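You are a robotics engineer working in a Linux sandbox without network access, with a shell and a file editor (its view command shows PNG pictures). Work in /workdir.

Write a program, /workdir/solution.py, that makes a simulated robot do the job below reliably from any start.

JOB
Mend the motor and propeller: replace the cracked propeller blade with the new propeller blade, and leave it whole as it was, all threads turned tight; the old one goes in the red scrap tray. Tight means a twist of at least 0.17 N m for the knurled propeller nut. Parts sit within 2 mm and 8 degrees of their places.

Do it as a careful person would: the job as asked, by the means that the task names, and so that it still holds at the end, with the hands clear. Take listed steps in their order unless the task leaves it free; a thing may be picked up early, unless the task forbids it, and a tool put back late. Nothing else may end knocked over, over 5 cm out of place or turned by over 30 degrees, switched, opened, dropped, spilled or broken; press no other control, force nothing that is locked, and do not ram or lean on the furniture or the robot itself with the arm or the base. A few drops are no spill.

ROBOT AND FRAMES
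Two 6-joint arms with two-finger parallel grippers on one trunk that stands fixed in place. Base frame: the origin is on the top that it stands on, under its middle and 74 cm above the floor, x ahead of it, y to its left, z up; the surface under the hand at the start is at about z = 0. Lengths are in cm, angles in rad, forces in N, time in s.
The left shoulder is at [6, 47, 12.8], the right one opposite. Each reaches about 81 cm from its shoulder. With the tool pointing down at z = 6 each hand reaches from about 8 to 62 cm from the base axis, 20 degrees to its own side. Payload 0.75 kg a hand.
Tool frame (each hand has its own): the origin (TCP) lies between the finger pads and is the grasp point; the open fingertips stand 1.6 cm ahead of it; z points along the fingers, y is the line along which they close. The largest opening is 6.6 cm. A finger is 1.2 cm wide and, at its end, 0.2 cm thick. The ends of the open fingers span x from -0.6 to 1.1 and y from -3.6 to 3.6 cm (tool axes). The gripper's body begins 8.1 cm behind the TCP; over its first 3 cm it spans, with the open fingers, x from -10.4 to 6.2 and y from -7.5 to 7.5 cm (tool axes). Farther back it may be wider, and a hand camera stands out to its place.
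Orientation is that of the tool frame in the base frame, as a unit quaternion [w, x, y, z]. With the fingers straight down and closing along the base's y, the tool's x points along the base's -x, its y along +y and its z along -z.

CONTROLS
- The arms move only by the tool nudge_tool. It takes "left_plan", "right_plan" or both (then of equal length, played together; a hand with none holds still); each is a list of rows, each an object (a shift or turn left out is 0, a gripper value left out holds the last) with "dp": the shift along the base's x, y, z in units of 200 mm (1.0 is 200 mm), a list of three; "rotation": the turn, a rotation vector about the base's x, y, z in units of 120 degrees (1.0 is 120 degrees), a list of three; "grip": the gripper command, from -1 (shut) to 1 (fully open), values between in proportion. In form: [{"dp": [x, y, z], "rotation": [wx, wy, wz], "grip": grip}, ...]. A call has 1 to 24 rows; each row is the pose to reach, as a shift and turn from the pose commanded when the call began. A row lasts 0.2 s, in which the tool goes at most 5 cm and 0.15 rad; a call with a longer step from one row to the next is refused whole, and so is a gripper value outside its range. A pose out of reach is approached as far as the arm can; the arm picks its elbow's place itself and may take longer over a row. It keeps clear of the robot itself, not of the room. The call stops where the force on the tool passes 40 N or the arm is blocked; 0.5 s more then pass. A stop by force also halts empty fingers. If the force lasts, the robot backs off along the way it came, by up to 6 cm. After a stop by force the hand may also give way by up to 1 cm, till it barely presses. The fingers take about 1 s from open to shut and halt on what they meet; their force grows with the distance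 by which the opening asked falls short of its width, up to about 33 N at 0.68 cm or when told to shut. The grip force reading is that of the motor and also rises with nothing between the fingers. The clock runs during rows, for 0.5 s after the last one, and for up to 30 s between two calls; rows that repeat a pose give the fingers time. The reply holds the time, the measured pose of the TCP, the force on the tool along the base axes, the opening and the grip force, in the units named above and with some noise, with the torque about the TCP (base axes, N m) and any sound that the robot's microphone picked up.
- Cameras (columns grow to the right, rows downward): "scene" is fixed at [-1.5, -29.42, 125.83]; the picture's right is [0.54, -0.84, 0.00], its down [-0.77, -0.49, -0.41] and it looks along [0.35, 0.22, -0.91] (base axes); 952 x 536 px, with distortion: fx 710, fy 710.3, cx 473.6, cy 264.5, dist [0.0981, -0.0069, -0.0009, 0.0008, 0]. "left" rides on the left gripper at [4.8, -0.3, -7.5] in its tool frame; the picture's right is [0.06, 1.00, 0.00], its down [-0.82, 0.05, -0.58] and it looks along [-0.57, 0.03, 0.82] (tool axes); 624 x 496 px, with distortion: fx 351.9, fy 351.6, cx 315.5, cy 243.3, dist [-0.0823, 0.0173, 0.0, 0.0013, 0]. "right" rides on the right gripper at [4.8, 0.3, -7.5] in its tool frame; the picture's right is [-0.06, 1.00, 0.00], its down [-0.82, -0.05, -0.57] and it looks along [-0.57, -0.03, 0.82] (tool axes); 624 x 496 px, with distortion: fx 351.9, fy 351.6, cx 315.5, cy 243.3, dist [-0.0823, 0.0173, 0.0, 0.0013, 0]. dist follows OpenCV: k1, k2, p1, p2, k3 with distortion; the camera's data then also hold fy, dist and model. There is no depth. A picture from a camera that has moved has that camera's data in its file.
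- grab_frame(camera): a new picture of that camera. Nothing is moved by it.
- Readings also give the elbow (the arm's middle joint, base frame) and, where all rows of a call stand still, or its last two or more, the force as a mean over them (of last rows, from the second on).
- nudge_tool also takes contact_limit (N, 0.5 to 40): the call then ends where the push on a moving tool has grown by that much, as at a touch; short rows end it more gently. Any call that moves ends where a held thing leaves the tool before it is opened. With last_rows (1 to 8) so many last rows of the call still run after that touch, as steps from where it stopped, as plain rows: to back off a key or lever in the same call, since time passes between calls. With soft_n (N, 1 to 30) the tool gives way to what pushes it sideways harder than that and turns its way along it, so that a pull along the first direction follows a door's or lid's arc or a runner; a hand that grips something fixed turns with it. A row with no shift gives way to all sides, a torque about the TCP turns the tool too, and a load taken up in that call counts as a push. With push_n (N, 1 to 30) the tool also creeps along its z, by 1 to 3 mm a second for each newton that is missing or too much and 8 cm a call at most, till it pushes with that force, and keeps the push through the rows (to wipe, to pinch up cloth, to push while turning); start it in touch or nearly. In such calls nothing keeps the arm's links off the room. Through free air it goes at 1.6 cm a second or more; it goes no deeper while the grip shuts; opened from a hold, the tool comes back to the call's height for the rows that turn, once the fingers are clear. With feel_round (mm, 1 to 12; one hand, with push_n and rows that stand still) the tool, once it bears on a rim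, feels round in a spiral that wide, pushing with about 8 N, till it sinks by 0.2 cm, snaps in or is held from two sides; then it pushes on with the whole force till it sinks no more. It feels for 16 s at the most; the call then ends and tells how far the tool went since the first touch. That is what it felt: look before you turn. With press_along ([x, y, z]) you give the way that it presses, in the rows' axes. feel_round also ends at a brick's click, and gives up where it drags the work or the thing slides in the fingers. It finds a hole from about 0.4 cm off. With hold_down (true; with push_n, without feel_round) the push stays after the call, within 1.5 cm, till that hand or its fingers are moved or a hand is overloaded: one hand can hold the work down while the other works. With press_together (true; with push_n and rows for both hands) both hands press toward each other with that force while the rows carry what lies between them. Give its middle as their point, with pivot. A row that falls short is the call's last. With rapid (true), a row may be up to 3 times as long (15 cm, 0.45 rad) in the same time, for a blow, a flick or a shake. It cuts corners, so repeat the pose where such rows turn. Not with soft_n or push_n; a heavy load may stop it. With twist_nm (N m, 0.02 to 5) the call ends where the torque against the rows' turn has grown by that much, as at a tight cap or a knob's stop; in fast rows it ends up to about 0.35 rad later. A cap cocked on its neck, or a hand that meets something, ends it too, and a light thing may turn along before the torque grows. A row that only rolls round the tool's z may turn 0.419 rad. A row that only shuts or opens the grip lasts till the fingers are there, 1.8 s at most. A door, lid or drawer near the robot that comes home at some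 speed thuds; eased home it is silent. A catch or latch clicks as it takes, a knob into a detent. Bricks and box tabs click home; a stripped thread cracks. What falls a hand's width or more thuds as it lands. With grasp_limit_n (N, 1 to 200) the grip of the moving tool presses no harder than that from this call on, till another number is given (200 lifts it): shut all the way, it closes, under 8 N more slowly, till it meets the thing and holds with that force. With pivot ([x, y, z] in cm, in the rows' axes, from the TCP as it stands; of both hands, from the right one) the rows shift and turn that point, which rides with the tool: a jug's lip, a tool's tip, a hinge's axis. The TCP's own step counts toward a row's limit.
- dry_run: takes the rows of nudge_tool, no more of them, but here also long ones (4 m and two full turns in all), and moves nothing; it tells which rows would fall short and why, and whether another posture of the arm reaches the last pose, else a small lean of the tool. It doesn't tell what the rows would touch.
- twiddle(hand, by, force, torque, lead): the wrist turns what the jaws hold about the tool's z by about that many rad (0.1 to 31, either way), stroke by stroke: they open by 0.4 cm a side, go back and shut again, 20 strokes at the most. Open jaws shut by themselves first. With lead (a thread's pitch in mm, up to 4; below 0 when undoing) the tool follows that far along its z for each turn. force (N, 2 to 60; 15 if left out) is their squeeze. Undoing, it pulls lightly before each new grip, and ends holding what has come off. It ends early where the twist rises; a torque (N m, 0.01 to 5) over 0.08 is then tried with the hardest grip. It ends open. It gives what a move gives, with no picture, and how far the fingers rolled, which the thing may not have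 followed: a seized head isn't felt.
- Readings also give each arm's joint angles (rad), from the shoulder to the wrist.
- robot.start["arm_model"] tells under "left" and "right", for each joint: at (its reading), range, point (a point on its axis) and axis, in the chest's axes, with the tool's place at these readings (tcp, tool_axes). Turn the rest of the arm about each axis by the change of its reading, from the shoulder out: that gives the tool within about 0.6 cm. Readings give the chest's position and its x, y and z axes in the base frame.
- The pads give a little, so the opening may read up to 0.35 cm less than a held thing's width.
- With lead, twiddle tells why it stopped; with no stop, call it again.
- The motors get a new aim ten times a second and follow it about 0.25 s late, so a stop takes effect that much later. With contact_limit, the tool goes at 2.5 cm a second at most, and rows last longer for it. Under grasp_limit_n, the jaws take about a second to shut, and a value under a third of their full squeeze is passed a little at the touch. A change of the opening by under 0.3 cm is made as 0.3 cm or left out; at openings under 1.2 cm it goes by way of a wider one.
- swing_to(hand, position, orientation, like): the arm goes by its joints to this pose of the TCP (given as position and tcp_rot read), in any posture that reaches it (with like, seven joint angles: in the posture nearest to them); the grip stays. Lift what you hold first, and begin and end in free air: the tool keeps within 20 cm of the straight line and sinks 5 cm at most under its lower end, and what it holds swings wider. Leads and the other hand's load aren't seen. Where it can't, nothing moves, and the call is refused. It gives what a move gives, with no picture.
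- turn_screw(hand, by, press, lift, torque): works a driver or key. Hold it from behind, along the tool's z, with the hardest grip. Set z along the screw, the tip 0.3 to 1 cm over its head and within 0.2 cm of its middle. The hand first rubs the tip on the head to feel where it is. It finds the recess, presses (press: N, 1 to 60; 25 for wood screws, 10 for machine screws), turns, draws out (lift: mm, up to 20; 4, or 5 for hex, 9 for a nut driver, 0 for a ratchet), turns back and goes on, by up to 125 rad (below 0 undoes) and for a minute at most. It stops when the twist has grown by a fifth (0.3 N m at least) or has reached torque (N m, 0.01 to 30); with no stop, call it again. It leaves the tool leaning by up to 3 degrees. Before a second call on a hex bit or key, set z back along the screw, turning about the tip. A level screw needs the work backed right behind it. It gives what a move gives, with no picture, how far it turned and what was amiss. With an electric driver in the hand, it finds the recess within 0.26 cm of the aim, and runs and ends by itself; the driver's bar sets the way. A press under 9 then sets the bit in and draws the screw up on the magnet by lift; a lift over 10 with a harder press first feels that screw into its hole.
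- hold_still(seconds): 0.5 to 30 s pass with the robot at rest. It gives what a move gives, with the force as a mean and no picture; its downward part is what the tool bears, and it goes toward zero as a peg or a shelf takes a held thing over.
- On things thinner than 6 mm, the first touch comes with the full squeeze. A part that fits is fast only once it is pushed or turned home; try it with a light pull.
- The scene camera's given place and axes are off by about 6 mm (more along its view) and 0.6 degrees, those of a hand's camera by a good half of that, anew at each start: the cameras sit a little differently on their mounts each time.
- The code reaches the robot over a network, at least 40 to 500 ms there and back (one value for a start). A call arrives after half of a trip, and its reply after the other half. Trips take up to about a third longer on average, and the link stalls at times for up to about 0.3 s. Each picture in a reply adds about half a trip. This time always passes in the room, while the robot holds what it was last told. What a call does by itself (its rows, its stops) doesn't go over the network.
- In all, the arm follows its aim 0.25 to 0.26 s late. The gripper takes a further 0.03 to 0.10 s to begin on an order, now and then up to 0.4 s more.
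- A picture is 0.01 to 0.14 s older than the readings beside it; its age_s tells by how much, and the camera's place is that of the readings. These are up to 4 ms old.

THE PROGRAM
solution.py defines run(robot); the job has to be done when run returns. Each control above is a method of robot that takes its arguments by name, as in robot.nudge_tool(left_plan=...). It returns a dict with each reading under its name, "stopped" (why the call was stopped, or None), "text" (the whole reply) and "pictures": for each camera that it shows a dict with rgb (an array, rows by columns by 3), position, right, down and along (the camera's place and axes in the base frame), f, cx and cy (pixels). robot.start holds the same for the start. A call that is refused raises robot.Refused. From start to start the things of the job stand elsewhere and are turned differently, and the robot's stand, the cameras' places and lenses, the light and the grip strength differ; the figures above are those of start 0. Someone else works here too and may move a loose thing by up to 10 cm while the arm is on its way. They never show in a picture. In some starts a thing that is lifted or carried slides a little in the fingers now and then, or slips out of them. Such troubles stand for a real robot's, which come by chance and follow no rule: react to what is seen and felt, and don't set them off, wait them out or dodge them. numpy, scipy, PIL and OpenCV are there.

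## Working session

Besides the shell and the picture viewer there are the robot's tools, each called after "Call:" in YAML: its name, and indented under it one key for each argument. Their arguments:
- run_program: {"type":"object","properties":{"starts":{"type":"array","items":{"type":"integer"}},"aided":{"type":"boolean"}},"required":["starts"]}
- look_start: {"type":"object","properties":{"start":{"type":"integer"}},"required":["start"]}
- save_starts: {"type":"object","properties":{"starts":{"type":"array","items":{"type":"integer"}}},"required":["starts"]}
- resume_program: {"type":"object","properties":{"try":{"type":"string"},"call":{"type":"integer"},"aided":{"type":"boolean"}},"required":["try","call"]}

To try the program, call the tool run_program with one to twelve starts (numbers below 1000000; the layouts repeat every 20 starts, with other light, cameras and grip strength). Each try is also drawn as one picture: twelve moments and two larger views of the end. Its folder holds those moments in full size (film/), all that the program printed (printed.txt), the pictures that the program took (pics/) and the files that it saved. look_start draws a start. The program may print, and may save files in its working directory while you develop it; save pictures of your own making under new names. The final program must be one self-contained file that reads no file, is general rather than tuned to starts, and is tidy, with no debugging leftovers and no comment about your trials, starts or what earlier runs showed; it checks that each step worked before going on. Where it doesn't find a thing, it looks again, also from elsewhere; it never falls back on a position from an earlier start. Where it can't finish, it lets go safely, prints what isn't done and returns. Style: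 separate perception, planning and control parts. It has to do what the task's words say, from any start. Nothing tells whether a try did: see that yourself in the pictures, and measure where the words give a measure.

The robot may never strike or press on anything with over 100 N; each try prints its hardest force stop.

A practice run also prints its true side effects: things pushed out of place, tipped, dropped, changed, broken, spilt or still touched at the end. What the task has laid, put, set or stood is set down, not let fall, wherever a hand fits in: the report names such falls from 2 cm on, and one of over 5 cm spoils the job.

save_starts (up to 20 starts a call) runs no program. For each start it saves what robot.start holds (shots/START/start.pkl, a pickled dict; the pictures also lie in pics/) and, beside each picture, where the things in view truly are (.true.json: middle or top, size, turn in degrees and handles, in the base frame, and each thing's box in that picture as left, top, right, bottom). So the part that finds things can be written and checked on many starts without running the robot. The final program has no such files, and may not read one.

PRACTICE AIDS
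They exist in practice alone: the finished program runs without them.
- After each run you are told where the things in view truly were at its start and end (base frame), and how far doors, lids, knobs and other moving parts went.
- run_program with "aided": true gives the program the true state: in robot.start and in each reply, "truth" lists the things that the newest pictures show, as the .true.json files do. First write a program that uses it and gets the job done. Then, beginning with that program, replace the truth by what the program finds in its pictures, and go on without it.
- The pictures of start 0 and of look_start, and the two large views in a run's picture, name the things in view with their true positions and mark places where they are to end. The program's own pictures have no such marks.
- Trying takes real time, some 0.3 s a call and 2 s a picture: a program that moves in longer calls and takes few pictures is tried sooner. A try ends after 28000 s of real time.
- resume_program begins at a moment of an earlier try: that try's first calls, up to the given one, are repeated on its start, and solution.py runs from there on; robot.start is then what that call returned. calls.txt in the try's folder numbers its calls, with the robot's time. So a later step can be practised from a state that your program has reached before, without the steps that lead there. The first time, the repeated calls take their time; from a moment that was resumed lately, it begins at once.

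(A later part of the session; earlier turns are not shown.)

```bash
cd /workdir; ls; ls src dev runs | head -120; wc -l src/*.py; cat mk.sh body.py dev/harness.py
```

```text
an1.py
an10.py
an11.py
an12.py
an13.py
an14.py
an15.py
an16.py
an17.py
an18.py
an19.py
an2.py
an3.py
an4.py
an5.py
an6.py
an7.py
an8.py
an9.py
body.py
cl.py
cq.py
dev
dev.py
dev1.py
dev2.py
dv.py
ed.py
ex.py
fing.py
fz.py
kin0.py
lib0.py
mk.sh
mont.py
pics
plot.py
runs
sh.py
shots
solution.py
src
src_old
start0
tmp
tr.py
v.py
vis0.py
vis1.py
dev:
harness.py

runs:
002_start0
003_start0
003_start1
004_start0
004_start2
005_start0
006_start0
006_start2
006_start5
007_start0
008_start0
009_start0
010_start0
011_start0
012_start0
012_start2
013_start0
014_start0
015_start0
016_start0
017_start0
018_start0
019_start0
020_start0
021_start0
022_start0
023_start0
024_start0
025_start0
026_start0
027_start0
028_start0
029_start0
030_start0
031_start0
032_start0
033_start0
034_start0
035_start1
036_start0
037_start0
038_start1
038_start2
038_start3
038_start5
039_start2
040_start1
040_start2
040_start3
040_start5
041_start1
042_start1
043_start1
043_start2
043_start5
044_start5

src:
a_base.py
a_dims.py
b1_pic.py
b2_rig.py
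b3_things.py
b4_plan.py
c_arm.py
e_job.py
  103 src/a_base.py
   26 src/a_dims.py
  223 src/b1_pic.py
  102 src/b2_rig.py
  189 src/b3_things.py
  111 src/b4_plan.py
  267 src/c_arm.py
  479 src/e_job.py
 1500 total
#!/bin/bash
# mk.sh [run_dir checkpoint]
( cat src/[a-z]*.py dev/harness.py; if [ -n "$1" ]; then echo "STATE='$(base64 -w0 runs/$1*/cp_$2.pkl)'"; fi; cat body.py ) > solution.py && python3 -c "import solution"
def run(robot):
    drive(robot,12,lambda job,k: truth(job,'ller blade','propeller hub','bell'))
import pickle,base64,sys,traceback,time
np.set_printoptions(suppress=True,linewidth=220,precision=2)
def ypr(R): return Rotation.from_matrix(R).as_euler('ZYX',degrees=True).round(1)
class Proxy:
    def __init__(s,robot,n=0): s._r=robot; s.n=n; s.start=robot.start; s.Refused=robot.Refused; s.last=robot.start; s.truth=robot.start.get('truth'); s.t=0; s.pics=0
    def __getattr__(s,k):
        f=getattr(s._r,k)
        def g(**kw):
            s.n+=1; r=f(**kw)
            if r.get('truth'): s.truth=r['truth']
            if 't' in r: s.last=r; s.t=r['t']
            if k=='grab_frame': s.pics+=1
            else:
                with open('calls.pkl','ab') as fl: pickle.dump((s.n,k,{a:b for a,b in kw.items() if not a.endswith('plan')},{a:b for a,b in r.items() if a not in('text','pictures','truth')}),fl)
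            if r.get('stopped'): print('  STOP',s.n,r['stopped'])
            ex=[l for l in r['text'].split('\n') if not l.startswith(('left','right','chest','t:','truth','taken')) and l.strip()]
            if ex and not r.get('stopped'): print('  TEXT',s.n,'|'.join(ex)[:300])
            return r
        return g
    def __reduce__(s): return (type(None),())
VERBOSE=True
def NOTE(job,*a):
    if VERBOSE: print('  ',job.right.robot.n,*[np.round(x,2) if isinstance(x,(float,np.floating)) else x for x in a])
def show(h,tag=''):
    print(f'{tag} #{h.robot.n} t{h.robot.t:.0f} {h.side[0]} p',h.pose.p,'tilt',np.degrees(h.pose.R[:2,2]).round(1),'F',h.force,'M',h.moment,'w',h.width,h.squeeze)
def truth(job,*keys):
    T=job.right.robot.truth or []; ax=getattr(job,'true_axis',np.zeros(3)); o=''
    for t in T:
        if "centre" in t and any(k in t["name"] for k in keys) and abs(t["centre"][1]-ax[1]-17.9)>1: o+=f" | {t['name'].replace('propeller ','')[-7:]} {np.array(t['centre'])-ax} y{t.get('yaw'):.0f} t{t.get('tilt')}"
    print('   T',o)
_look=Hand.look
def _look2(h,*a,**k):
    q=h.q.copy(); p=h.pose.p; P=_look(h,*a,**k)
    d={k:v for k,v in P.__dict__.items() if k not in('rgb','clear','camera')}
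    d.update(camera=tuple(P.camera),tool=tuple(h.pose),width=h.width,truth=h.robot.truth,n=h.robot.n,k=h.robot.pics,side=h.side,creep=h.chain.pose(h.q).p-h.chain.pose(q).p,jump=h.pose.p-p)
    with open('looks.pkl','ab') as f: pickle.dump(d,f)
    return P
Hand.look=_look2
_grip=Arm.grip
def _grip2(h,w,**k):
    _grip(h,w,**k)
    if w==0: print(f' g{h.width}',end='')
Arm.grip=_grip2
def _things(): return {t.name:t for t in globals().values() if isinstance(t,(Disc,Blade,Tray))}
def _pack(o):
    if isinstance(o,(Hand,Chain,Job,Layout)): return ('obj',type(o).__name__,{k:_pack(v) for k,v in o.__dict__.items() if k not in('robot','reply')})
    if isinstance(o,(Disc,Blade,Tray)): return ('part',o.name)
    if isinstance(o,Pose): return ('pose',tuple(o))
    if type(o) is dict: return ('dict',[(_pack(k),_pack(v)) for k,v in o.items()])
    return ('raw',o)
def _unpack(d,robot):
    if d[0]=='raw': return d[1]
    if d[0]=='pose': return Pose(*d[1])
    if d[0]=='part': return _things()[d[1]]
    if d[0]=='dict': return {_unpack(k,robot):_unpack(v,robot) for k,v in d[1]}
    o=object.__new__(globals()[d[1]]); o.__dict__.update({k:_unpack(v,robot) for k,v in d[2].items()}); o.robot=robot; o.reply=robot.start; return o
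def checkpoint(job,k):
    pickle.dump((job.right.robot.n,k,_pack(job)),open(f'cp_{k}.pkl','wb'))
def begin(robot):
    if 'STATE' in globals() and robot.start['t']>0:
        n,k,d=pickle.loads(base64.b64decode(STATE)); return _unpack(d,Proxy(robot,n)),k
    job=Job(Proxy(robot))
    for t in robot.start.get('truth') or []:
        if t['name']=='motor stand': job.true_axis=np.r_[t['centre'][:2],0]
    return job,0
def drive(robot,stop=99,after=None):
    job,first=begin(robot); r=job.right.robot
    for k,(name,step) in enumerate(job.steps()):
        if k<first or k>=stop: continue
        checkpoint(job,k); print(f'\n[{k}] {name} #{r.n} t{r.t:.0f} p{r.pics}')
        try: step()
        except Exception as e:
            print('FAILED',r.n,repr(e),'|'.join(f'{f.name}:{f.lineno}' for f in traceback.extract_tb(e.__traceback__))); return job
        if after: after(job,k)
    checkpoint(job,min(stop,len(job.steps()))); print(f'END #{r.n} t{r.t:.0f} p{r.pics}')
    return job
```

```bash
cd /workdir; cat src/e_job.py
```

```text
# ---------------------------------------------------------------------------
# Control: finding, fetching and setting down things on the board
# ---------------------------------------------------------------------------
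NOTHING = np.zeros((0, 3))


def holds(hand, thing):
    """Whether the shut fingers have this thing between them; their tips give the more, the less of them bites."""
    return -0.12 * thing.width - 0.03 < hand.width - thing.width < 0.18


class Bench:
    """Both hands at the board."""

    def __init__(self, robot):
        self.left, self.right = Hand(robot, 'left'), Hand(robot, 'right')
        self.layout = Layout()

    def travel(self, hand, goal, load=NOTHING, width=None):
        """Takes the hand to a pose, over all that stands in the way; load is what it carries, in the tool frame."""
        goal = hand.within_reach(goal)
        if np.linalg.norm((goal.p - hand.pose.p)[:2]) > 1.5 or np.linalg.norm(turn_of(goal.R @ hand.pose.R.T)) > 15 * DEG:
            start, end = self.layout.route(hand, goal, load)
            if start.p[2] > hand.pose.p[2] + 0.3:
                hand.move(start)
            hand.swing(end, width=width)
            if end.p[2] < goal.p[2] + 0.3:
                return
        hand.move(goal, width=width)

    def withdraw(self, hand):
        """Takes a hand out of the other one's way."""
        if hand is self.left:
            self.travel(hand, Pose(np.array([0.0, 26, 21]), tool_facing(-90 * DEG)), width=OPEN)
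        else:
            self.travel(hand, Pose(np.array([-8.0, -22, 21]), tool_facing(30 * DEG)), width=OPEN)

    def see(self, hand, thing, guess, half):
        """A lying thing's pose within ±half of `guess` from where the hand is, or None."""
        picture = hand.look()
        for corners in rig_bodies(self.layout.slot, self.layout.motor_top):
            picture.hide(corners)
        score, pose = spot(picture, thing, guess, half)
        if pose is not None and not floor_at(pose.p):
            score, pose = spot(picture, thing, pose.p, 3, foot=0.0)
        if score < thing.least:
            return None
        pose = locate(picture, thing.outline, pose, 0.4, 3 * DEG * (len(thing.yaws) > 1))
        pose = fit_pose(picture, thing.outline, pose, thing.leeway)[0]
        self.layout.places[thing] = level(pose.p, pose.yaw)
        return self.layout.places[thing]

    def search(self, hand, thing, guess, views=10):
        """Looks over the board for a thing, first round `guess`."""
        self.layout.places.pop(thing, None)
        for station in islice(self.layout.stations(hand, guess), views):
            self.travel(hand, station, width=OPEN)
            if self.see(hand, thing, station.p + 8 * heading(station.yaw + np.pi), 20) is not None:
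                return True
        return False

    def find(self, hand, thing, guess):
        if not self.search(hand, thing, guess):
            raise Unfinished(f'the {thing.name} is nowhere to be seen')
        return self.layout.places[thing]

    def pick(self, hand, thing, grasp):
        """Lifts a thing off the board; grasp(pose) is the tool's pose on it. Returns its pose in the tool frame."""
        for _ in range(6):
            known = self.layout.places[thing]
            self.travel(hand, grasp(known).shifted((thing.height + 2.0) * UP), width=thing.opening)
            pose = self.see(hand, thing, known.p, 3)
            if pose is None:
                self.find(hand, thing, known.p)
                continue
            if np.linalg.norm(pose.p - known.p) > 0.8 or abs(wrapped(pose.yaw - known.yaw)) > 8 * DEG:
                continue
            tool = grasp(pose)
            hand.settle(tool.shifted((thing.height + 0.3) * UP), across=0.2, upright=0.4)
            pose = self.see(hand, thing, pose.p, 1)
            if pose is None:
                continue
            tool = grasp(pose)
            hand.settle(tool, across=0.12, upright=0.1)
            held = hand.pose.inverse() @ pose
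            hand.grip(0)
            if holds(hand, thing):
                del self.layout.places[thing]
                hand.move(hand.pose.shifted(2.5 * UP), step=1.5)
                return Pose(held.p * [1, 0, 1], held.R)
            hand.grip(thing.opening)
        raise Unfinished(f'the fingers cannot get hold of the {thing.name}')

    def set_down(self, hand, thing, held, tool):
        """Carries a held thing to where the tool has this pose, lowers it till it rests and lets go."""
        self.travel(hand, tool.shifted(2.5 * UP), held.carry(thing.body))
        hand.look()
        hand.settle(tool.shifted(0.8 * UP), across=0.3, upright=0.3)
        hand.ease(tool.p - 1.0 * UP, 0.6, 0.011)
        pose = hand.pose @ held
        self.layout.places[thing] = level(pose.p, pose.yaw)
        hand.grip(thing.opening)
        hand.move(hand.pose.shifted((thing.height + 2.0) * UP), learn=False)


# ---------------------------------------------------------------------------
# The job
# ---------------------------------------------------------------------------
class Job(Bench):
    def __init__(self, robot):
        super().__init__(robot)
        self.shaft = SHAFT_TOP * UP
        self.hub = None

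    def steps(self):
        return [('find the motor', self.get_bearings),
                ('find the cracked blade and the tray', self.survey),
                ('turn the cracked blade away from the left hand', self.present_blade),
                ('hold the bell', self.hold_bell),
                ('take off the spinner', lambda: self.take_off(SPINNER)),
                ('take off the nut', self.unscrew),
                ('take off the washer', lambda: self.take_off(WASHER)),
                ('take off the back plate', lambda: self.take_off(BACK_PLATE)),
                ('take off the hub plate', lambda: self.take_off(HUB_PLATE)),
                ('hold the hub down', self.hold_hub),
                ('scrap the cracked blade', self.scrap_blade),
                ('let go of the hub', self.let_go),
                ('bring the new blade within reach', self.bring_blade),
                ('fit the new blade', self.fit_blade),
                ('put on the hub plate', lambda: self.put_on(HUB_PLATE)),
                ('put on the back plate', lambda: self.put_on(BACK_PLATE)),
                ('put on the washer', lambda: self.put_on(WASHER)),
                ('hold the bell', self.hold_bell),
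                ('screw on the nut', self.screw_on),
                ('let go of the bell', self.let_go),
                ('turn the propeller back', lambda: self.turn_rotor(self.first_slot)),
                ('put on the spinner', self.press_spinner),
                ('take the hands away', lambda: self.withdraw(self.right))]

    def get_bearings(self):
        for hand in (self.left, self.right):
            hand.anchor()
            picture = hand.snap()
            hand.mount = find_mount(picture, hand.side, hand.width)
            picture.camera = hand.pose @ hand.mount
            hand.errors[6:8] = find_rig(picture, [35, 0], 35)[:2]
            hand.look(fresh_rig_outline, (50, 35, 20, 12, 6, 3, 3))

    def survey(self):
        hand = self.right
        tray = self.see(hand, TRAY, np.array([5.0, -10, 0]), 22)
        self.withdraw(self.left)
        self.first_slot = self.find_slot()
        if tray is None:
            self.find(hand, TRAY, np.array([8.0, -12, 0]))

    def find_slot(self):
        """Looks down on the whole propeller for the bearing of the cracked blade."""
        for yaw in np.array([60, 0, 120]) * DEG:
            self.travel(self.right, pinching(20.5 * UP - 3 * heading(yaw), tool_facing(yaw)), width=OPEN)
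            slot = find_cracked(self.right.look(fresh_rig_outline, (25, 12, 6, 3, 3)))
            if slot is not None:
                self.layout.slot = slot
                return slot
        raise Unfinished('no blade looks cracked')

    def present_blade(self):
        wanted = bearing(-self.left.shoulder)
        for _ in range(3):
            self.turn_rotor(wanted)
            if abs(wrapped(self.find_slot() - wanted)) < 12 * DEG:
                return
        raise Unfinished('the propeller does not turn')

    def turn_rotor(self, slot):
        """Turns the whole propeller by the rim of its back plate till the blade in question has this bearing."""
        hand, angle = self.right, wrapped(slot - self.layout.slot)
        over = lambda z: Pose(at_height(self.shaft, z + PINCH[2]), tool_facing(60 * DEG - angle / 2))
        self.travel(hand, over(self.layout.motor_top + 1.5), width=OPEN)
        hand.look()
        hand.settle(over(BACK_PLATE.seat + 0.1))
        hand.grip(0)
        hand.roll(-angle, step=0.2)
        hand.grip(OPEN)
        hand.move(hand.pose.shifted(7 * UP), learn=False)
        self.layout.slot = slot

    def facing(self, part):
        """The hand's yaw and dip for a part: upright for those that are turned or pressed."""
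        return (60 * DEG, 90 * DEG) if part in (SPINNER, NUT) else (self.layout.slot, 100 * DEG)

    def by_bell(self, out, z, dip):
        """A pose of the left hand that points at the motor through the nearest gap between the blades."""
        gaps = self.layout.slot + np.array([60, 180, 300]) * DEG
        side = min(gaps, key=lambda gap: abs(wrapped(gap - bearing(self.left.shoulder))))
        return Pose(out * heading(side) + z * UP, tool_facing(side - np.pi, dip * DEG))

    def hold_bell(self):
        hand = self.left
        self.withdraw(self.right)
        hand.swing(self.by_bell(10, 20, 80))
        hand.look(reaches=(25, 12, 6, 3, 3))
        hand.swing(self.by_bell(8, 16, 55), width=5.8)
        hand.look(bell_outline, (20, 12, 6, 3, 3))
        hand.swing(self.by_bell(7.5, 8.5, 14))
        hand.look(bell_outline)
        hand.settle(self.by_bell(4.2, 6.6, 12), across=0.2, upright=0.2)
        hand.look(bell_outline)
        hand.settle(self.by_bell(1.15, 6.55, 12), across=0.1, upright=0.15)
        hand.grip(0)
        if abs(hand.width - 4.1) > 0.25:
            raise Unfinished('the left hand has no hold on the bell')
        hand.bear_down(17); show(hand)

    def by_shaft(self, out, z):
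        """A pose of the left hand, nearly level, with the lower corners of its fingertips at this place."""
        place, R = self.by_bell(out, z, 15)
        return Pose(place - R @ CORNER, R)

    def hold_hub(self):
        """The left hand goes from the bell to the shaft, and grips it right above the hub and the sound blades' roots."""
        hand = self.left
        hand.bear_down(0)
        hand.grip(5.8)
        hand.move(self.by_bell(5.8, 6.6, 12), step=1.5)
        hand.grip(2.0)
        hand.move(self.by_shaft(4.2, 10.7), step=1.5)
        hand.look(bell_outline)
        hand.settle(self.by_shaft(1.5, 10.5), across=0.2, upright=0.15)
        hand.look(bell_outline)
        hand.settle(self.by_shaft(-0.25, 10.3), across=0.12, upright=0.15)
        hand.grip(1.3)
        hand.bear_down(8)
        hand.grip(0)
        hand.bear_down(12)
        hand.look(bell_outline); show(hand); NOTE(self, hand.pose.carry(CORNER))

    def let_go(self):
        """The left hand leaves the motor the way it came."""
        hand = self.left
        self.withdraw(self.right)
        hand.bear_down(0)
        hand.grip(hand.width + 1.5)
        if hand.pose.p[2] > HUB_TOP:
            hand.move(hand.pose.shifted(0.8 * UP), step=0.3, learn=False)
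        z = hand.pose.p[2]
        for out in (4, 8, 12):
            hand.move(self.by_bell(out, z + 0.1 * out, 14), step=1.5, learn=False)
        hand.swing(self.by_bell(12, 17, 55))
        hand.swing(self.by_bell(14, 20, 80))
        self.withdraw(hand)

    def find_shaft(self, picture):
        shaft = locate(picture, shaft_outline, level(self.shaft), 0.35)
        shaft, agreeing = fit_pose(picture, shaft_outline, shaft, (0.2, 0.2, 0.01, 0.1, 0.1, 0.01))
        if agreeing[0] > 0.5:
            self.shaft = at_height(shaft.p, self.shaft[2])
        return agreeing[0] > 0.5

    def find_on_motor(self, part, picture):
        """A part's pose on the motor, or None."""
        pose = level(at_height(self.shaft, part.seat))
        if covered(picture, part, pose) < 0.5:
            return None
        return fit_pose(picture, part.outline, locate(picture, part.outline, pose, 0.2), (0.15, 0.15, 0.1, 0.5, 0.5, 0.01))[0]

    def take_off(self, part):
        hand, (yaw, dip) = self.right, self.facing(part)
        above = level(at_height(self.shaft, self.layout.motor_top + 1.0))
        self.travel(hand, part.grasp(above, yaw, dip), width=part.opening)
        pose = level(self.find_on_motor(part, hand.look()).p)
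        hand.settle(part.grasp(pose, yaw, dip))
        hand.grip(0)
        if not holds(hand, part):
            raise Unfinished(f'the fingers cannot get hold of the {part.name}')
        self.park(part, hand.pose.inverse() @ pose)

    def park(self, part, held):
        hand, (yaw, dip) = self.right, self.facing(part)
        hand.move(hand.pose.shifted((SHAFT_TOP + 1.5 - (hand.pose @ held).p[2]) * UP), step=0.6)
        self.layout.motor_top = SHAFT_TOP + 0.1
        self.set_down(hand, part, held, part.grasp(self.layout.parking(hand, part, yaw, dip), yaw, dip))

    def over_nut(self, foot):
        """The right hand's pose on the nut, rolled as far as it goes clockwise."""
        return Pose(at_height(self.shaft, foot + NUT.bite + PINCH[2]), tool_facing(60 * DEG - STROKE / 2))

    def unscrew(self):
        hand, (yaw, dip) = self.right, self.facing(NUT)
        self.travel(hand, NUT.grasp(level(at_height(self.shaft, 14.5)), yaw, dip), width=3.8)
        nut = self.find_on_motor(NUT, hand.look())
        self.shaft, foot = at_height(nut.p, SHAFT_TOP), nut.p[2]
        hand.settle(self.over_nut(14.0)._replace(R=tool_facing(yaw)), across=0.2, upright=0.3)
        hand.roll(STROKE / 2)
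        for stroke in range(14):
            hand.settle(self.over_nut(foot), across=0.12, upright=0.18)
            hand.grip(0)
            hand.roll(-STROKE)
            foot += THREAD_PITCH * STROKE / (2 * np.pi)
            if stroke >= 6 and self.comes_away(hand):
                return self.park(NUT, Pose(np.array([0, 0, PINCH[2] + NUT.bite]), tool_facing(0).T))
            hand.grip(3.8)
            hand.roll(STROKE)
        raise Unfinished('the nut does not come off')

    @staticmethod
    def comes_away(hand):
        """Pulls lightly at what the hand holds; gives way again if that is fast."""
        aim, height = hand.aim, hand.pose.p[2]
        for pull in (0.9, 1.3, 1.7, 2.1):
            hand.play([aim.shifted(pull * UP)] * 2)
            print('pull', pull, round(hand.pose.p[2] - height, 2), hand.force[2], end='; ')
            if hand.force[2] < -11:
                break
            if hand.pose.p[2] - height > 0.9:
                return True
        hand.play([aim])
        return False

    def find_hub(self, picture, leeway=(0.2, 0.2, 0.03, 0.1, 0.1, 5)):
        guess = self.hub or level(HUB_TOP * UP, self.layout.slot)
        hub, agreeing = fit_pose(picture, hub_outline, locate(picture, hub_outline, guess, 0.3, 10 * DEG), leeway)
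        self.hub, self.layout.slot = level(at_height(hub.p, HUB_TOP), hub.yaw), hub.yaw
        return hub

    def scrap_blade(self):
        hand = self.right

        def at_root(up):
            """The hand with the corners of its fingertips on the bit of the blade's root that juts out of the hub."""
            R = tool_facing(self.hub.yaw, 100 * DEG)
            return Pose(self.hub.carry([2.25, 0, up - 0.7]) - R @ CORNER, R)
        self.hub = level(at_height(self.shaft, HUB_TOP), self.layout.slot)
        self.travel(hand, at_root(4.6), width=2.4)
        self.find_hub(hand.look())
        hand.settle(at_root(1.8), across=0.2, upright=0.3)
        self.find_hub(hand.look())
        hand.settle(at_root(0), across=0.07, upright=0.1)
        hand.grip(0)
        held = hand.pose.inverse() @ self.hub @ Pose(np.array([PIN, 0, 0.05]), turn([0, 4 * DEG, 0]))
        for rise in (0.05, 0.5, 1.2):
            hand.settle(self.hub @ level([PIN, 0, rise]) @ held.inverse(), step=0.3, tries=3)
            hub = fit_pose(hand.look(), hub_outline, self.hub, (0.1, 0.1, 0.3, 2, 2, 4), (8, 5, 3, 2))[0]
            NOTE(self, 'lift', hub.p, ypr(hub.R), (hand.pose @ held).p[2], hand.force, hand.width); truth(self, 'propeller hub', 'blade')
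        hand.move(hand.pose.shifted(4.5 * UP))
        self.set_down(hand, OLD_BLADE, held, self.layout.scrapping(hand, held))

    @staticmethod
    def left_grasp(pose):
        return Blade.grasp(pose, 0.33, 0.52, 92 * DEG)

    @staticmethod
    def right_grasp(pose):
        return Blade.grasp(pose, 0.6, 0.42, 103 * DEG)

    def bring_blade(self):
        hand = self.left
        self.find(hand, NEW_BLADE, np.array([4.0, 18, 0]))
        held = self.pick(hand, NEW_BLADE, self.left_grasp)
        pose = self.layout.hand_over(hand, self.left_grasp, self.right, self.right_grasp)
        self.set_down(hand, NEW_BLADE, held, self.left_grasp(pose))
        self.withdraw(hand)

    def fit_blade(self):
        hand = self.right
        held = self.pick(hand, NEW_BLADE, self.right_grasp)
        aim = lambda out, up: self.hub @ level([PIN + out, 0, up]) @ held.inverse()
        self.travel(hand, aim(2.5, 4.5), held.carry(NEW_BLADE.body))
        self.find_hub(hand.look())
        for _ in range(5):
            hand.settle(aim(1.3, 1.6), across=0.2, upright=0.3)
            picture = hand.look()
            self.find_hub(picture)
            blade = locate(picture, Blade.root_outline, hand.pose @ held, 0.3)
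            held = hand.pose.inverse() @ fit_pose(picture, NEW_BLADE.outline, blade, (0.2, 0.2, 0.05, 1, 3, 2))[0]
            hand.settle(aim(0, 1.4), across=0.12, upright=0.2)
            if hand.ease(aim(0, 0.52).p, 0.08, 0.011):
                break
            hand.ease(aim(0, 1.4).p, 0.3, 0.03, down=False)
        else:
            raise Unfinished('the new blade does not go onto its pin')
        hand.grip(1.6)
        hand.move(hand.pose.shifted(1.5 * UP), learn=False)
        hand.grip(0)
        over_pin = lambda up: pinching(self.hub.carry([PIN, 0, up]), tool_facing(self.hub.yaw, 102 * DEG))
        hand.settle(over_pin(1.1), across=0.12, upright=0.2)
        hand.ease(over_pin(-0.05).p, 0.12, 0.013)
        hand.move(hand.pose.shifted(4 * UP), learn=False)

    def fetch(self, part):
        hand, (yaw, dip) = self.right, self.facing(part)
        return self.pick(hand, part, lambda pose: part.grasp(pose, self.layout.grasp_for(hand, part, pose, yaw, dip), dip))

    def thread(self, part, yaw):
        """Fetches a part and brings its bore onto the shaft's end; returns its pose in the tool frame."""
        hand, held = self.right, self.fetch(part)
        aim = lambda ahead, foot: self.holding(held, at_height(self.shaft + ahead * heading(yaw), foot), yaw)
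        self.travel(hand, aim(part.radius + 0.7, 14.7), held.carry(part.body))
        for _ in range(5):
            hand.settle(aim(part.radius + 0.7, 13.8), across=0.25, upright=0.3)
            picture = hand.look()
            ok = self.find_shaft(picture)
            pose = locate(picture, part.outline, hand.pose @ held, 0.3)
            pose, agreeing = fit_pose(picture, part.outline, pose, (0.2, 0.2, 0.05, 1, 1, 0.01))
            NOTE(self, 'held', held.p, (hand.pose.inverse() @ pose).p, ypr(pose.R), agreeing, 'shaft', ok, self.shaft)
            held = hand.pose.inverse() @ pose
            hand.settle(aim(0, 13.7), across=0.12, upright=0.2)
            hand.ease(aim(0, 12.5).p, 0.08, 0.011)
            NOTE(self, 'foot', (hand.pose @ held).p - self.shaft, hand.force)
            if (hand.pose @ held).p[2] < (13.0 if part is NUT else 12.7):
                return held
            hand.ease(aim(0, 13.7).p, 0.3, 0.03, down=False)
        raise Unfinished(f'the {part.name} does not go onto the shaft')

    @staticmethod
    def holding(held, foot, yaw):
        """The tool's pose, facing this way, that holds a turned part upright with its foot at this point."""
        tool = held.inverse()
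        return level(foot, yaw - bearing(-tool.R[:, 0])) @ tool

    def put_on(self, part):
        hand = self.right
        held = self.thread(part, self.layout.slot)
        hand.ease(at_height(hand.pose.p, hand.pose.p[2] - (hand.pose @ held).p[2] + part.seat - 0.4), 0.15, 0.011)
        NOTE(self, 'seat', (hand.pose @ held).p, hand.force)
        hand.grip(part.opening)
        hand.move(hand.pose.shifted((15 - hand.pinch[2]) * UP), learn=False)
        NOTE(self, 'on', self.find_on_motor(part, hand.look()))

    def screw_on(self):
        hand, start = self.right, 60 * DEG + STROKE / 2
        held = self.thread(NUT, start)
        foot, turned = (hand.pose @ held).p[2], 0
        for _ in range(14):
            first = hand.q[5]
            tight = not hand.roll(STROKE, twist_nm=0.1) and self.tighten(first + STROKE)
            stroke = hand.q[5] - first
            turned += stroke
            NOTE(self, 'stroke', turned, hand.pose.p, hand.moment[2])
            if tight:
                break
            hand.grip(3.8)
            hand.roll(-stroke)
            nut = level(at_height(self.shaft, max(foot + 0.1 - THREAD_PITCH * turned / (2 * np.pi), NUT.seat)))
            hand.settle(NUT.grasp(nut, start), across=0.12, upright=0.18)
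            hand.grip(0)
        else:
            raise Unfinished('the nut does not get tight')
        hand.look(); truth(self, 'nut', 'bell')
        hand.grip(3.8)
        hand.move(hand.pose.shifted(3 * UP), learn=False)

    def tighten(self, end):
        """Turns the held nut on in small steps, up to this angle of the wrist; returns whether it is tight."""
        hand = self.right
        for _ in range(12):
            if hand.q[5] > end:
                break
            hand.roll(0.1)
            NOTE(self, 'twist', hand.q[5], hand.moment[2])
            if hand.moment[2] > 0.31:
                return True
        return False

    def press_spinner(self):
        hand, held = self.right, self.fetch(SPINNER)
        aim = lambda foot: self.holding(held, at_height(self.shaft, foot), 60 * DEG)
        self.travel(hand, aim(15), held.carry(SPINNER.body))
        hand.look()
        hand.settle(aim(12.2), across=0.12, upright=0.2)
        for press in (0.011, 0.02, 0.03, 0.04, 0.05):
            hand.ease(aim(10.4).p, 0.1 if press < 0.015 else 0.4, press, force=40)
            NOTE(self, 'foot', press, (hand.pose @ held).p, hand.force); hand.look(); truth(self, 'spinner')
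        self.layout.motor_top = SPINNER.seat + SPINNER.height
        hand.ease(hand.pose.p + 0.05 * UP, 0.5, -0.005, down=False)
        hand.grip(OPEN)
        hand.move(hand.pose.shifted(6.5 * UP), learn=False)
```

```bash
cd /workdir; cat src/a_base.py src/a_dims.py src/c_arm.py
```

```text
"""Replaces the cracked blade of a model propeller.

The right hand takes the propeller apart and builds it up again; the left hand
holds the motor bell against pulling and twisting and fetches the new blade.
All places are found with the hand cameras and are given in the rig frame: its
origin lies on the table under the motor's axis, its axes run along the board.
Lengths are in cm, angles in rad, forces in N.
"""
from collections import namedtuple
from itertools import islice

import cv2
import numpy as np
from scipy.spatial.transform import Rotation

# ---------------------------------------------------------------------------
# Geometry
# ---------------------------------------------------------------------------
DEG = np.pi / 180
UP = np.array([0.0, 0.0, 1.0])


def turn(vector):
    return Rotation.from_rotvec(vector).as_matrix()


def turn_of(matrix):
    return Rotation.from_matrix(matrix).as_rotvec()


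def yawed(angle):
    return turn([0, 0, angle])


def heading(angle):
    return np.array([np.cos(angle), np.sin(angle), 0.0])


def bearing(vector):
    return np.arctan2(vector[1], vector[0])


def wrapped(angle):
    return (angle + np.pi) % (2 * np.pi) - np.pi


def unit(vector):
    return vector / (np.linalg.norm(vector, axis=-1, keepdims=True) + 1e-12)


def at_height(place, z):
    return np.array([place[0], place[1], z])


def ramp(value, zero, one):
    """0 at `zero`, 1 at `one`, level beyond."""
    return np.clip((value - zero) / (one - zero), 0, 1)


def tool_facing(yaw, dip=90 * DEG):
    """Tool axes with the fingers pointing `dip` below the bearing `yaw`."""
    return yawed(yaw) @ turn([0, dip - np.pi / 2, 0]) @ np.diag([-1.0, 1.0, -1.0])


class Pose(namedtuple('Pose', 'p R')):
    """A place and axes."""

    def __matmul__(self, other):
        return Pose(self.p + self.R @ other.p, self.R @ other.R)

    def inverse(self):
        return Pose(-self.R.T @ self.p, self.R.T)

    def shifted(self, shift):
        return Pose(self.p + shift, self.R)

    def carry(self, points):
        return self.p + np.asarray(points) @ self.R.T

    @property
    def yaw(self):
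        return bearing(self.R[:, 0])


def level(place, yaw=0.0):
    return Pose(np.array(place, float), yawed(yaw))


def between(start, end, length, angle):
    """Poses that lead straight from start to end in steps no longer than this length and angle."""
    shift, spin = end.p - start.p, turn_of(end.R @ start.R.T)
    count = int(max(np.linalg.norm(shift) / length, np.linalg.norm(spin) / angle)) + 1
    return [Pose(start.p + shift * k / count, turn(spin * k / count) @ start.R) for k in range(1, count + 1)]


class Unfinished(Exception):
    """A step of the job could not be done."""


class Slipped(Exception):
    """A thing has left the fingers."""


# ---------------------------------------------------------------------------
# Dimensions
# ---------------------------------------------------------------------------
FINGER = np.array([[-1.574, 0.403, -2.5], [-0.101, -0.017, 1.472], [0.875, 0.032, 1.602], [1.551, 1.775, -2.0]])
PINCH = np.array([0.33, 0.0, 1.55])     # the middle between the fingertips, in the tool frame
CORNER = FINGER[2] * [1, 0, 1]          # the same for their corners on the camera's side
OPEN = 6.6
BOARD = (-13.0, 21.0, 28.0)             # near edge, far edge, half width
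BOARD_TOP = 1.2
HUB_TOP = 9.8
SHAFT_TOP = 13.0
PIN = 1.36                              # a blade pin's distance from the axis
THREAD_PITCH = 0.15
STROKE = 5.2                            # how far the wrist turns the nut at a time


def pinching(point, R):
    """The tool's pose with the middle between the fingertips at `point`."""
    return Pose(point - R @ PINCH, R)


def floor_at(place):
    """The height of the board, or of the table beside it."""
    return BOARD_TOP * float(BOARD[0] < place[0] < BOARD[1] and abs(place[1]) < BOARD[2])


# ---------------------------------------------------------------------------
# Control: arms and hands
# ---------------------------------------------------------------------------
class Chain:
    """Kinematics of one arm in the base frame."""
    JOINTS = [0, 1, 3, 4, 5, 6]

    def __init__(self, start, side):
        model, chest = start['arm_model'][side], np.array(start['chest position'])
        self.home = np.array(model['at'])[self.JOINTS]
        self.range = np.array(model['range'])[self.JOINTS]
        self.points = np.array(model['point'])[self.JOINTS] + chest
        self.axes = unit(np.array(model['axis'])[self.JOINTS])
        self.tcp = np.array(model['tcp']) + chest
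        self.tool = Rotation.from_matrix(np.array(model['tool_axes']).T).as_matrix()
        self.roll_sign = np.sign(self.axes[5] @ self.tool[:, 2])

    def forward(self, q):
        """The tool's pose and the Jacobian."""
        axes, points, R, t = [], [], np.eye(3), np.zeros(3)
        for axis, point, own in zip(self.axes, self.points, turn(self.axes * (q - self.home)[:, None])):
            axes.append(R @ axis)
            points.append(R @ point + t)
            t, R = t + R @ (point - own @ point), R @ own
        p = R @ self.tcp + t
        return Pose(p, R @ self.tool), np.vstack([np.cross(axes, p - np.array(points)).T, np.transpose(axes)])

    def pose(self, q):
        return self.forward(q)[0]

    def solve(self, pose, q, shoulder_fixed=False):
        """Joint angles near q for a pose; with a fixed shoulder the place counts before the axes."""
        q, weight = np.array(q, float), np.repeat([1.0, 1.0 if shoulder_fixed else 20.0], 3)
        for _ in range(40):
            now, J = self.forward(q)
            J = J * weight[:, None]
            if shoulder_fixed:
                J[:, 1] = 0
            error = np.r_[pose.p - now.p, turn_of(pose.R @ now.R.T)] * weight
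            step = np.linalg.solve(J.T @ J + 0.02 * np.eye(6), J.T @ error)
            q += step * min(1.0, 0.25 / (np.abs(step).max() + 1e-12))
            if np.abs(step).max() < 2e-5:
                break
        return q


class Arm:
    """One arm, moved in the rig frame with its joints' friction and offsets made good."""
    DEAD_BAND = np.array([0.002, 0.02, 0.0, 0.002, 0.0, 0.002])
    STIFFNESS = np.repeat([25000.0, 11000.0], 3)    # N cm a radian
    TOUCH = 9.0                         # an upward force that the joints' friction does not account for

    def __init__(self, robot, side):
        self.robot, self.side = robot, side
        self.chain = Chain(robot.start, side)
        self.errors = np.zeros(9)       # joint offsets, then the rig's x, y and yaw in the base frame
        self.trim = np.zeros(6)         # how far each joint's command has to lead
        self.way = np.zeros(6)          # the way each joint was last sent
        self.take(robot.start)
        self.aim, self.goal = self.chain.pose(self.q), self.q.copy()

    def take(self, reply):
        read = lambda name: reply[f'{self.side}_{name}']
        w, x, y, z = read('tcp_rot')
        self.q = self.chain.solve(Pose(np.array(read('position')), Rotation.from_quat([x, y, z, w]).as_matrix()),
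                                  np.array(read('joint angles'))[Chain.JOINTS])
        self.width, self.squeeze = read('gripper_width'), read('grasp_force')
        self.force, self.moment = np.array(read('ft_force')), np.array(read('moment'))
        self.reply = reply

    def pose_at(self, q, errors=None):
        errors = self.errors if errors is None else errors
        return level(at_height(errors[6:8], 0), errors[8]).inverse() @ self.chain.pose(q + errors[:6])

    def joints_for(self, pose, near, shoulder_fixed=False):
        rig, offsets = level(at_height(self.errors[6:8], 0), self.errors[8]), self.errors[:6]
        return self.chain.solve(rig @ pose, near + offsets, shoulder_fixed) - offsets

    @property
    def pose(self):
        return self.pose_at(self.q)

    @property
    def pinch(self):
        return self.pose.carry(PINCH)

    @property
    def shoulder(self):
        return yawed(-self.errors[8]) @ (self.chain.points[0] - at_height(self.errors[6:8], 0))

    def posture_for(self, pose):
        """Joint angles for a pose, with the elbow up and the forearm not turned over."""
        near = self.chain.home.copy()
        near[0] = bearing(pose.p - self.shoulder) * np.sign(self.chain.axes[0, 2])
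        if pose.R[2, 2] > -0.7:
            near[1:] = 0.4, 2.1, 0, -0.8, 0
        near[5] = wrapped(near[5] + self.chain.roll_sign * turn_of(self.pose_at(near).R.T @ pose.R)[2])
        q = self.joints_for(pose, near)
        if abs(wrapped(q[3])) > np.pi / 2:
            q = self.joints_for(pose, q * [1, 1, 1, 1, -1, 1] + [0, 0, 0, np.pi, 0, np.pi])
        return np.r_[q[:3], wrapped(q[3:])]

    def reaches(self, pose, margin=0.05):
        q = self.posture_for(pose)
        inside = np.all((q > self.chain.range[:, 0] + margin) & (q < self.chain.range[:, 1] - margin))
        return inside and np.linalg.norm(self.pose_at(q).p - pose.p) < 0.05

    def within_reach(self, pose):
        """The pose, or the same leaning outward about the fingertips just as far as it takes to reach it."""
        pinch = pose.carry(PINCH)
        hinge = unit(np.cross(pinch - self.shoulder, UP))
        leaning = [pinching(pinch, turn(hinge * lean) @ pose.R) for lean in np.arange(0, 41, 2) * DEG]
        return next(filter(self.reaches, leaning), pose)

    def sag(self, q):
        """The part of the command that bears the arm's weight."""
        return np.array([0, -0.00047, -0.0001, 0, 0, 0]) * np.linalg.norm((self.chain.pose(q).p - self.chain.points[0])[:2])

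    def lead(self, q):
        """Command minus joint angles at rest."""
        return self.sag(q) + self.way * self.DEAD_BAND + self.trim

    def anchor(self):
        """Gives the arm an absolute command, from which the later shifts are counted."""
        self.way[:] = 0
        self.aim = self.chain.pose(self.q + self.lead(self.q))
        x, y, z, w = Rotation.from_matrix(self.aim.R).as_quat()
        self.take(self.robot.swing_to(hand=self.side, position=self.aim.p.tolist(), orientation=[w, x, y, z]))
        self.goal = self.q.copy()

    def play(self, poses, width=None, **options):
        """Sends commanded poses, given in the base frame, as rows; returns False if the robot stopped on the way."""
        for first in range(0, len(poses), 24):
            part = poses[first:first + 24]
            rows = [{'dp': ((p - self.aim.p) / 20).tolist(),
                     'rotation': (turn_of(R @ self.aim.R.T) / (120 * DEG)).tolist()} for p, R in part]
            if width is not None:
                for row in rows:
                    row['grip'] = float(np.clip(width / 3.3 - 1, -1, 1))
            self.take(self.robot.nudge_tool(**{f'{self.side}_plan': rows}, **options))
            self.aim = part[-1]
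            if self.reply['stopped']:
                self.anchor_after_stop()
                return False
        return True

    def anchor_after_stop(self):
        self.way[:] = 0
        self.aim, self.goal = self.chain.pose(self.q + self.lead(self.q)), self.q.copy()
        if 'left the tool' in self.reply['stopped']:
            raise Slipped

    def follow(self, path, shoulder_fixed=False, learn=True, rest=0, **options):
        """Leads the joints through a list of angles."""
        poses, last, previous = [], self.q, self.aim
        for q in path:
            moving = np.abs(q - last) > 0.001
            self.way = np.where(moving, np.sign(q - last), self.way)
            last = np.where(moving, q, last)
            if shoulder_fixed:
                self.way[1] = 0
            pose = self.chain.pose(q + self.lead(q))
            poses += between(previous, pose, 4.8, 0.145)
            previous = pose
        self.goal = path[-1]
        done = self.play(poses + poses[-1:] * rest, **options)
        if done and learn:
            self.trim = np.clip(self.trim + 0.35 * np.clip(self.goal - self.q, -0.02, 0.02), -0.04, 0.04)
        return done

    def move(self, pose, step=3.0, **options):
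        """A straight move; a short one leaves the shoulder where it sticks if the tool stays true enough."""
        lean = turn_of(self.pose_at(self.joints_for(pose, self.q, True)).R @ pose.R.T)
        fixed = np.linalg.norm(pose.p - self.pose.p) < 4 and np.linalg.norm(lean) < 0.8 * DEG
        path = [self.q]
        for stage in between(self.pose, pose, step, 0.12):
            path.append(self.joints_for(stage, path[-1], fixed))
        return self.follow(path[1:], fixed, **options)

    def swing(self, pose, **options):
        """A move by the joints, which is safe where the wrist passes through straight or has far to roll."""
        goal = self.posture_for(pose)
        count = int(np.abs(goal - self.q).max() / 0.1) + 1
        return self.follow([self.q + (goal - self.q) * k / count for k in range(1, count + 1)], **options)

    def settle(self, pose, across=0.1, upright=0.1, tries=10, **options):
        """Moves to a pose, or as low as the hand can go there, and corrects until the readings agree with it."""
        for left in range(tries, -1, -1):
            if left < tries and self.force[2] > self.TOUCH and pose.p[2] < self.pose.p[2]:
                pose = Pose(at_height(pose.p, self.pose.p[2] + 0.03), pose.R)
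            error = pose.p - self.pose.p
            if (np.linalg.norm(error[:2]) < across and abs(error[2]) < upright
                    and np.linalg.norm(turn_of(pose.R @ self.pose.R.T)) < 1.5 * DEG):
                return True
            if not left or not self.move(pose, rest=1, **{'step': 1.5, **options}):
                return False

    def ease(self, p, across, press, down=True, force=TOUCH, calls=30):
        """Lowers or raises the TCP to p with the shoulder alone, while the wrist keeps it in line with p.

        Gives up, and returns False, when the shoulder's command is `press` past the point where it should move,
        or when the hand bears on something with this force.
        """
        command, sense = self.chain.solve(self.aim, self.q), 1 if down else -1
        for _ in range(calls):
            error = yawed(self.errors[8]) @ (p - self.pose.p)
            slope = self.chain.forward(self.q + self.errors[:6])[1]
            slack = 0.017 + sense * (self.sag(self.q) + self.q - command)[1]
            if sense * error[2] > 0 or slack < -press or (down and self.force[2] > force):
                break
            command[3:5] += np.clip(0.3 * np.linalg.solve(slope[:2, 3:5], error[:2]), -0.005, 0.005)
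            if np.linalg.norm(error[:2]) < across:
                command[1] += sense * max(slack, 0.005)
            if not self.play([self.chain.pose(command)] * 2):
                break
        self.goal = self.q.copy()
        return sense * (p[2] - self.pose.p[2]) > 0

    def bear_down(self, force):
        """Presses straight down, with about this force, on the fixed thing that the hand holds."""
        command = self.q + self.sag(self.q) - force * self.chain.forward(self.q)[1][2] / self.STIFFNESS
        command[1] += 0.014 * (force > 0)
        self.play(between(self.aim, self.chain.pose(command), 1.0, 0.1))

    def roll(self, angle, step=0.4, **options):
        """Turns the last joint alone."""
        count = int(abs(angle) / step) + 1
        poses = [self.aim @ level(np.zeros(3), angle * k / count) for k in range(1, count + 1)]
        self.goal = self.goal + np.r_[np.zeros(5), self.chain.roll_sign * angle]
        half = count // 2 if abs(angle) > 3 else 0
        return (not half or self.play(poses[:half], **options)) and self.play(poses[half:], **options)

    def grip(self, width, **options):
        self.play([self.aim], width, **options)


class Hand(Arm):
    """An arm that learns from its camera where it truly is."""
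    DRIFT = np.diag(np.r_[[0.004] * 6, 0.03, 0.03, 0.001] ** 2)

    def __init__(self, robot, side):
        super().__init__(robot, side)
        self.mount = given_mount(side)
        self.spread = np.diag(np.r_[[0.04] * 6, 1.5, 1.5, 0.06] ** 2)
        read, shown = self.aim, Picture(robot.start['pictures'][side]).camera @ self.mount.inverse()
        self.bias = Pose(read.p - shown.p, read.R @ shown.R.T)

    def snap(self):
        """A new picture, placed in the rig frame; its camera data also tell how far the arm has crept."""
        picture = Picture(self.robot.grab_frame(camera=self.side)['pictures'][self.side])
        shown = picture.camera @ given_mount(self.side).inverse()
        self.q = self.chain.solve(Pose(shown.p + self.bias.p, self.bias.R @ shown.R), self.q)
        picture.camera = self.pose @ self.mount
        return picture

    def look(self, outline=rig_outline, reaches=(12, 6, 3, 3)):
        """A new picture with the fingers hidden; the rig's edges in it correct the hand's pose."""
        picture, root = self.snap(), np.linalg.cholesky(self.spread + self.DRIFT)
        for corners in finger_bodies(self.width):
            picture.hide(self.pose.carry(corners))
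        camera = lambda x: self.pose_at(self.q, self.errors + root @ x) @ self.mount
        x, spread, picture.agreeing = fit_outline(picture, outline, camera, 9, reaches)
        picture.camera = camera(x)
        self.errors, self.spread = self.errors + root @ x, root @ spread @ root.T
        return picture
```

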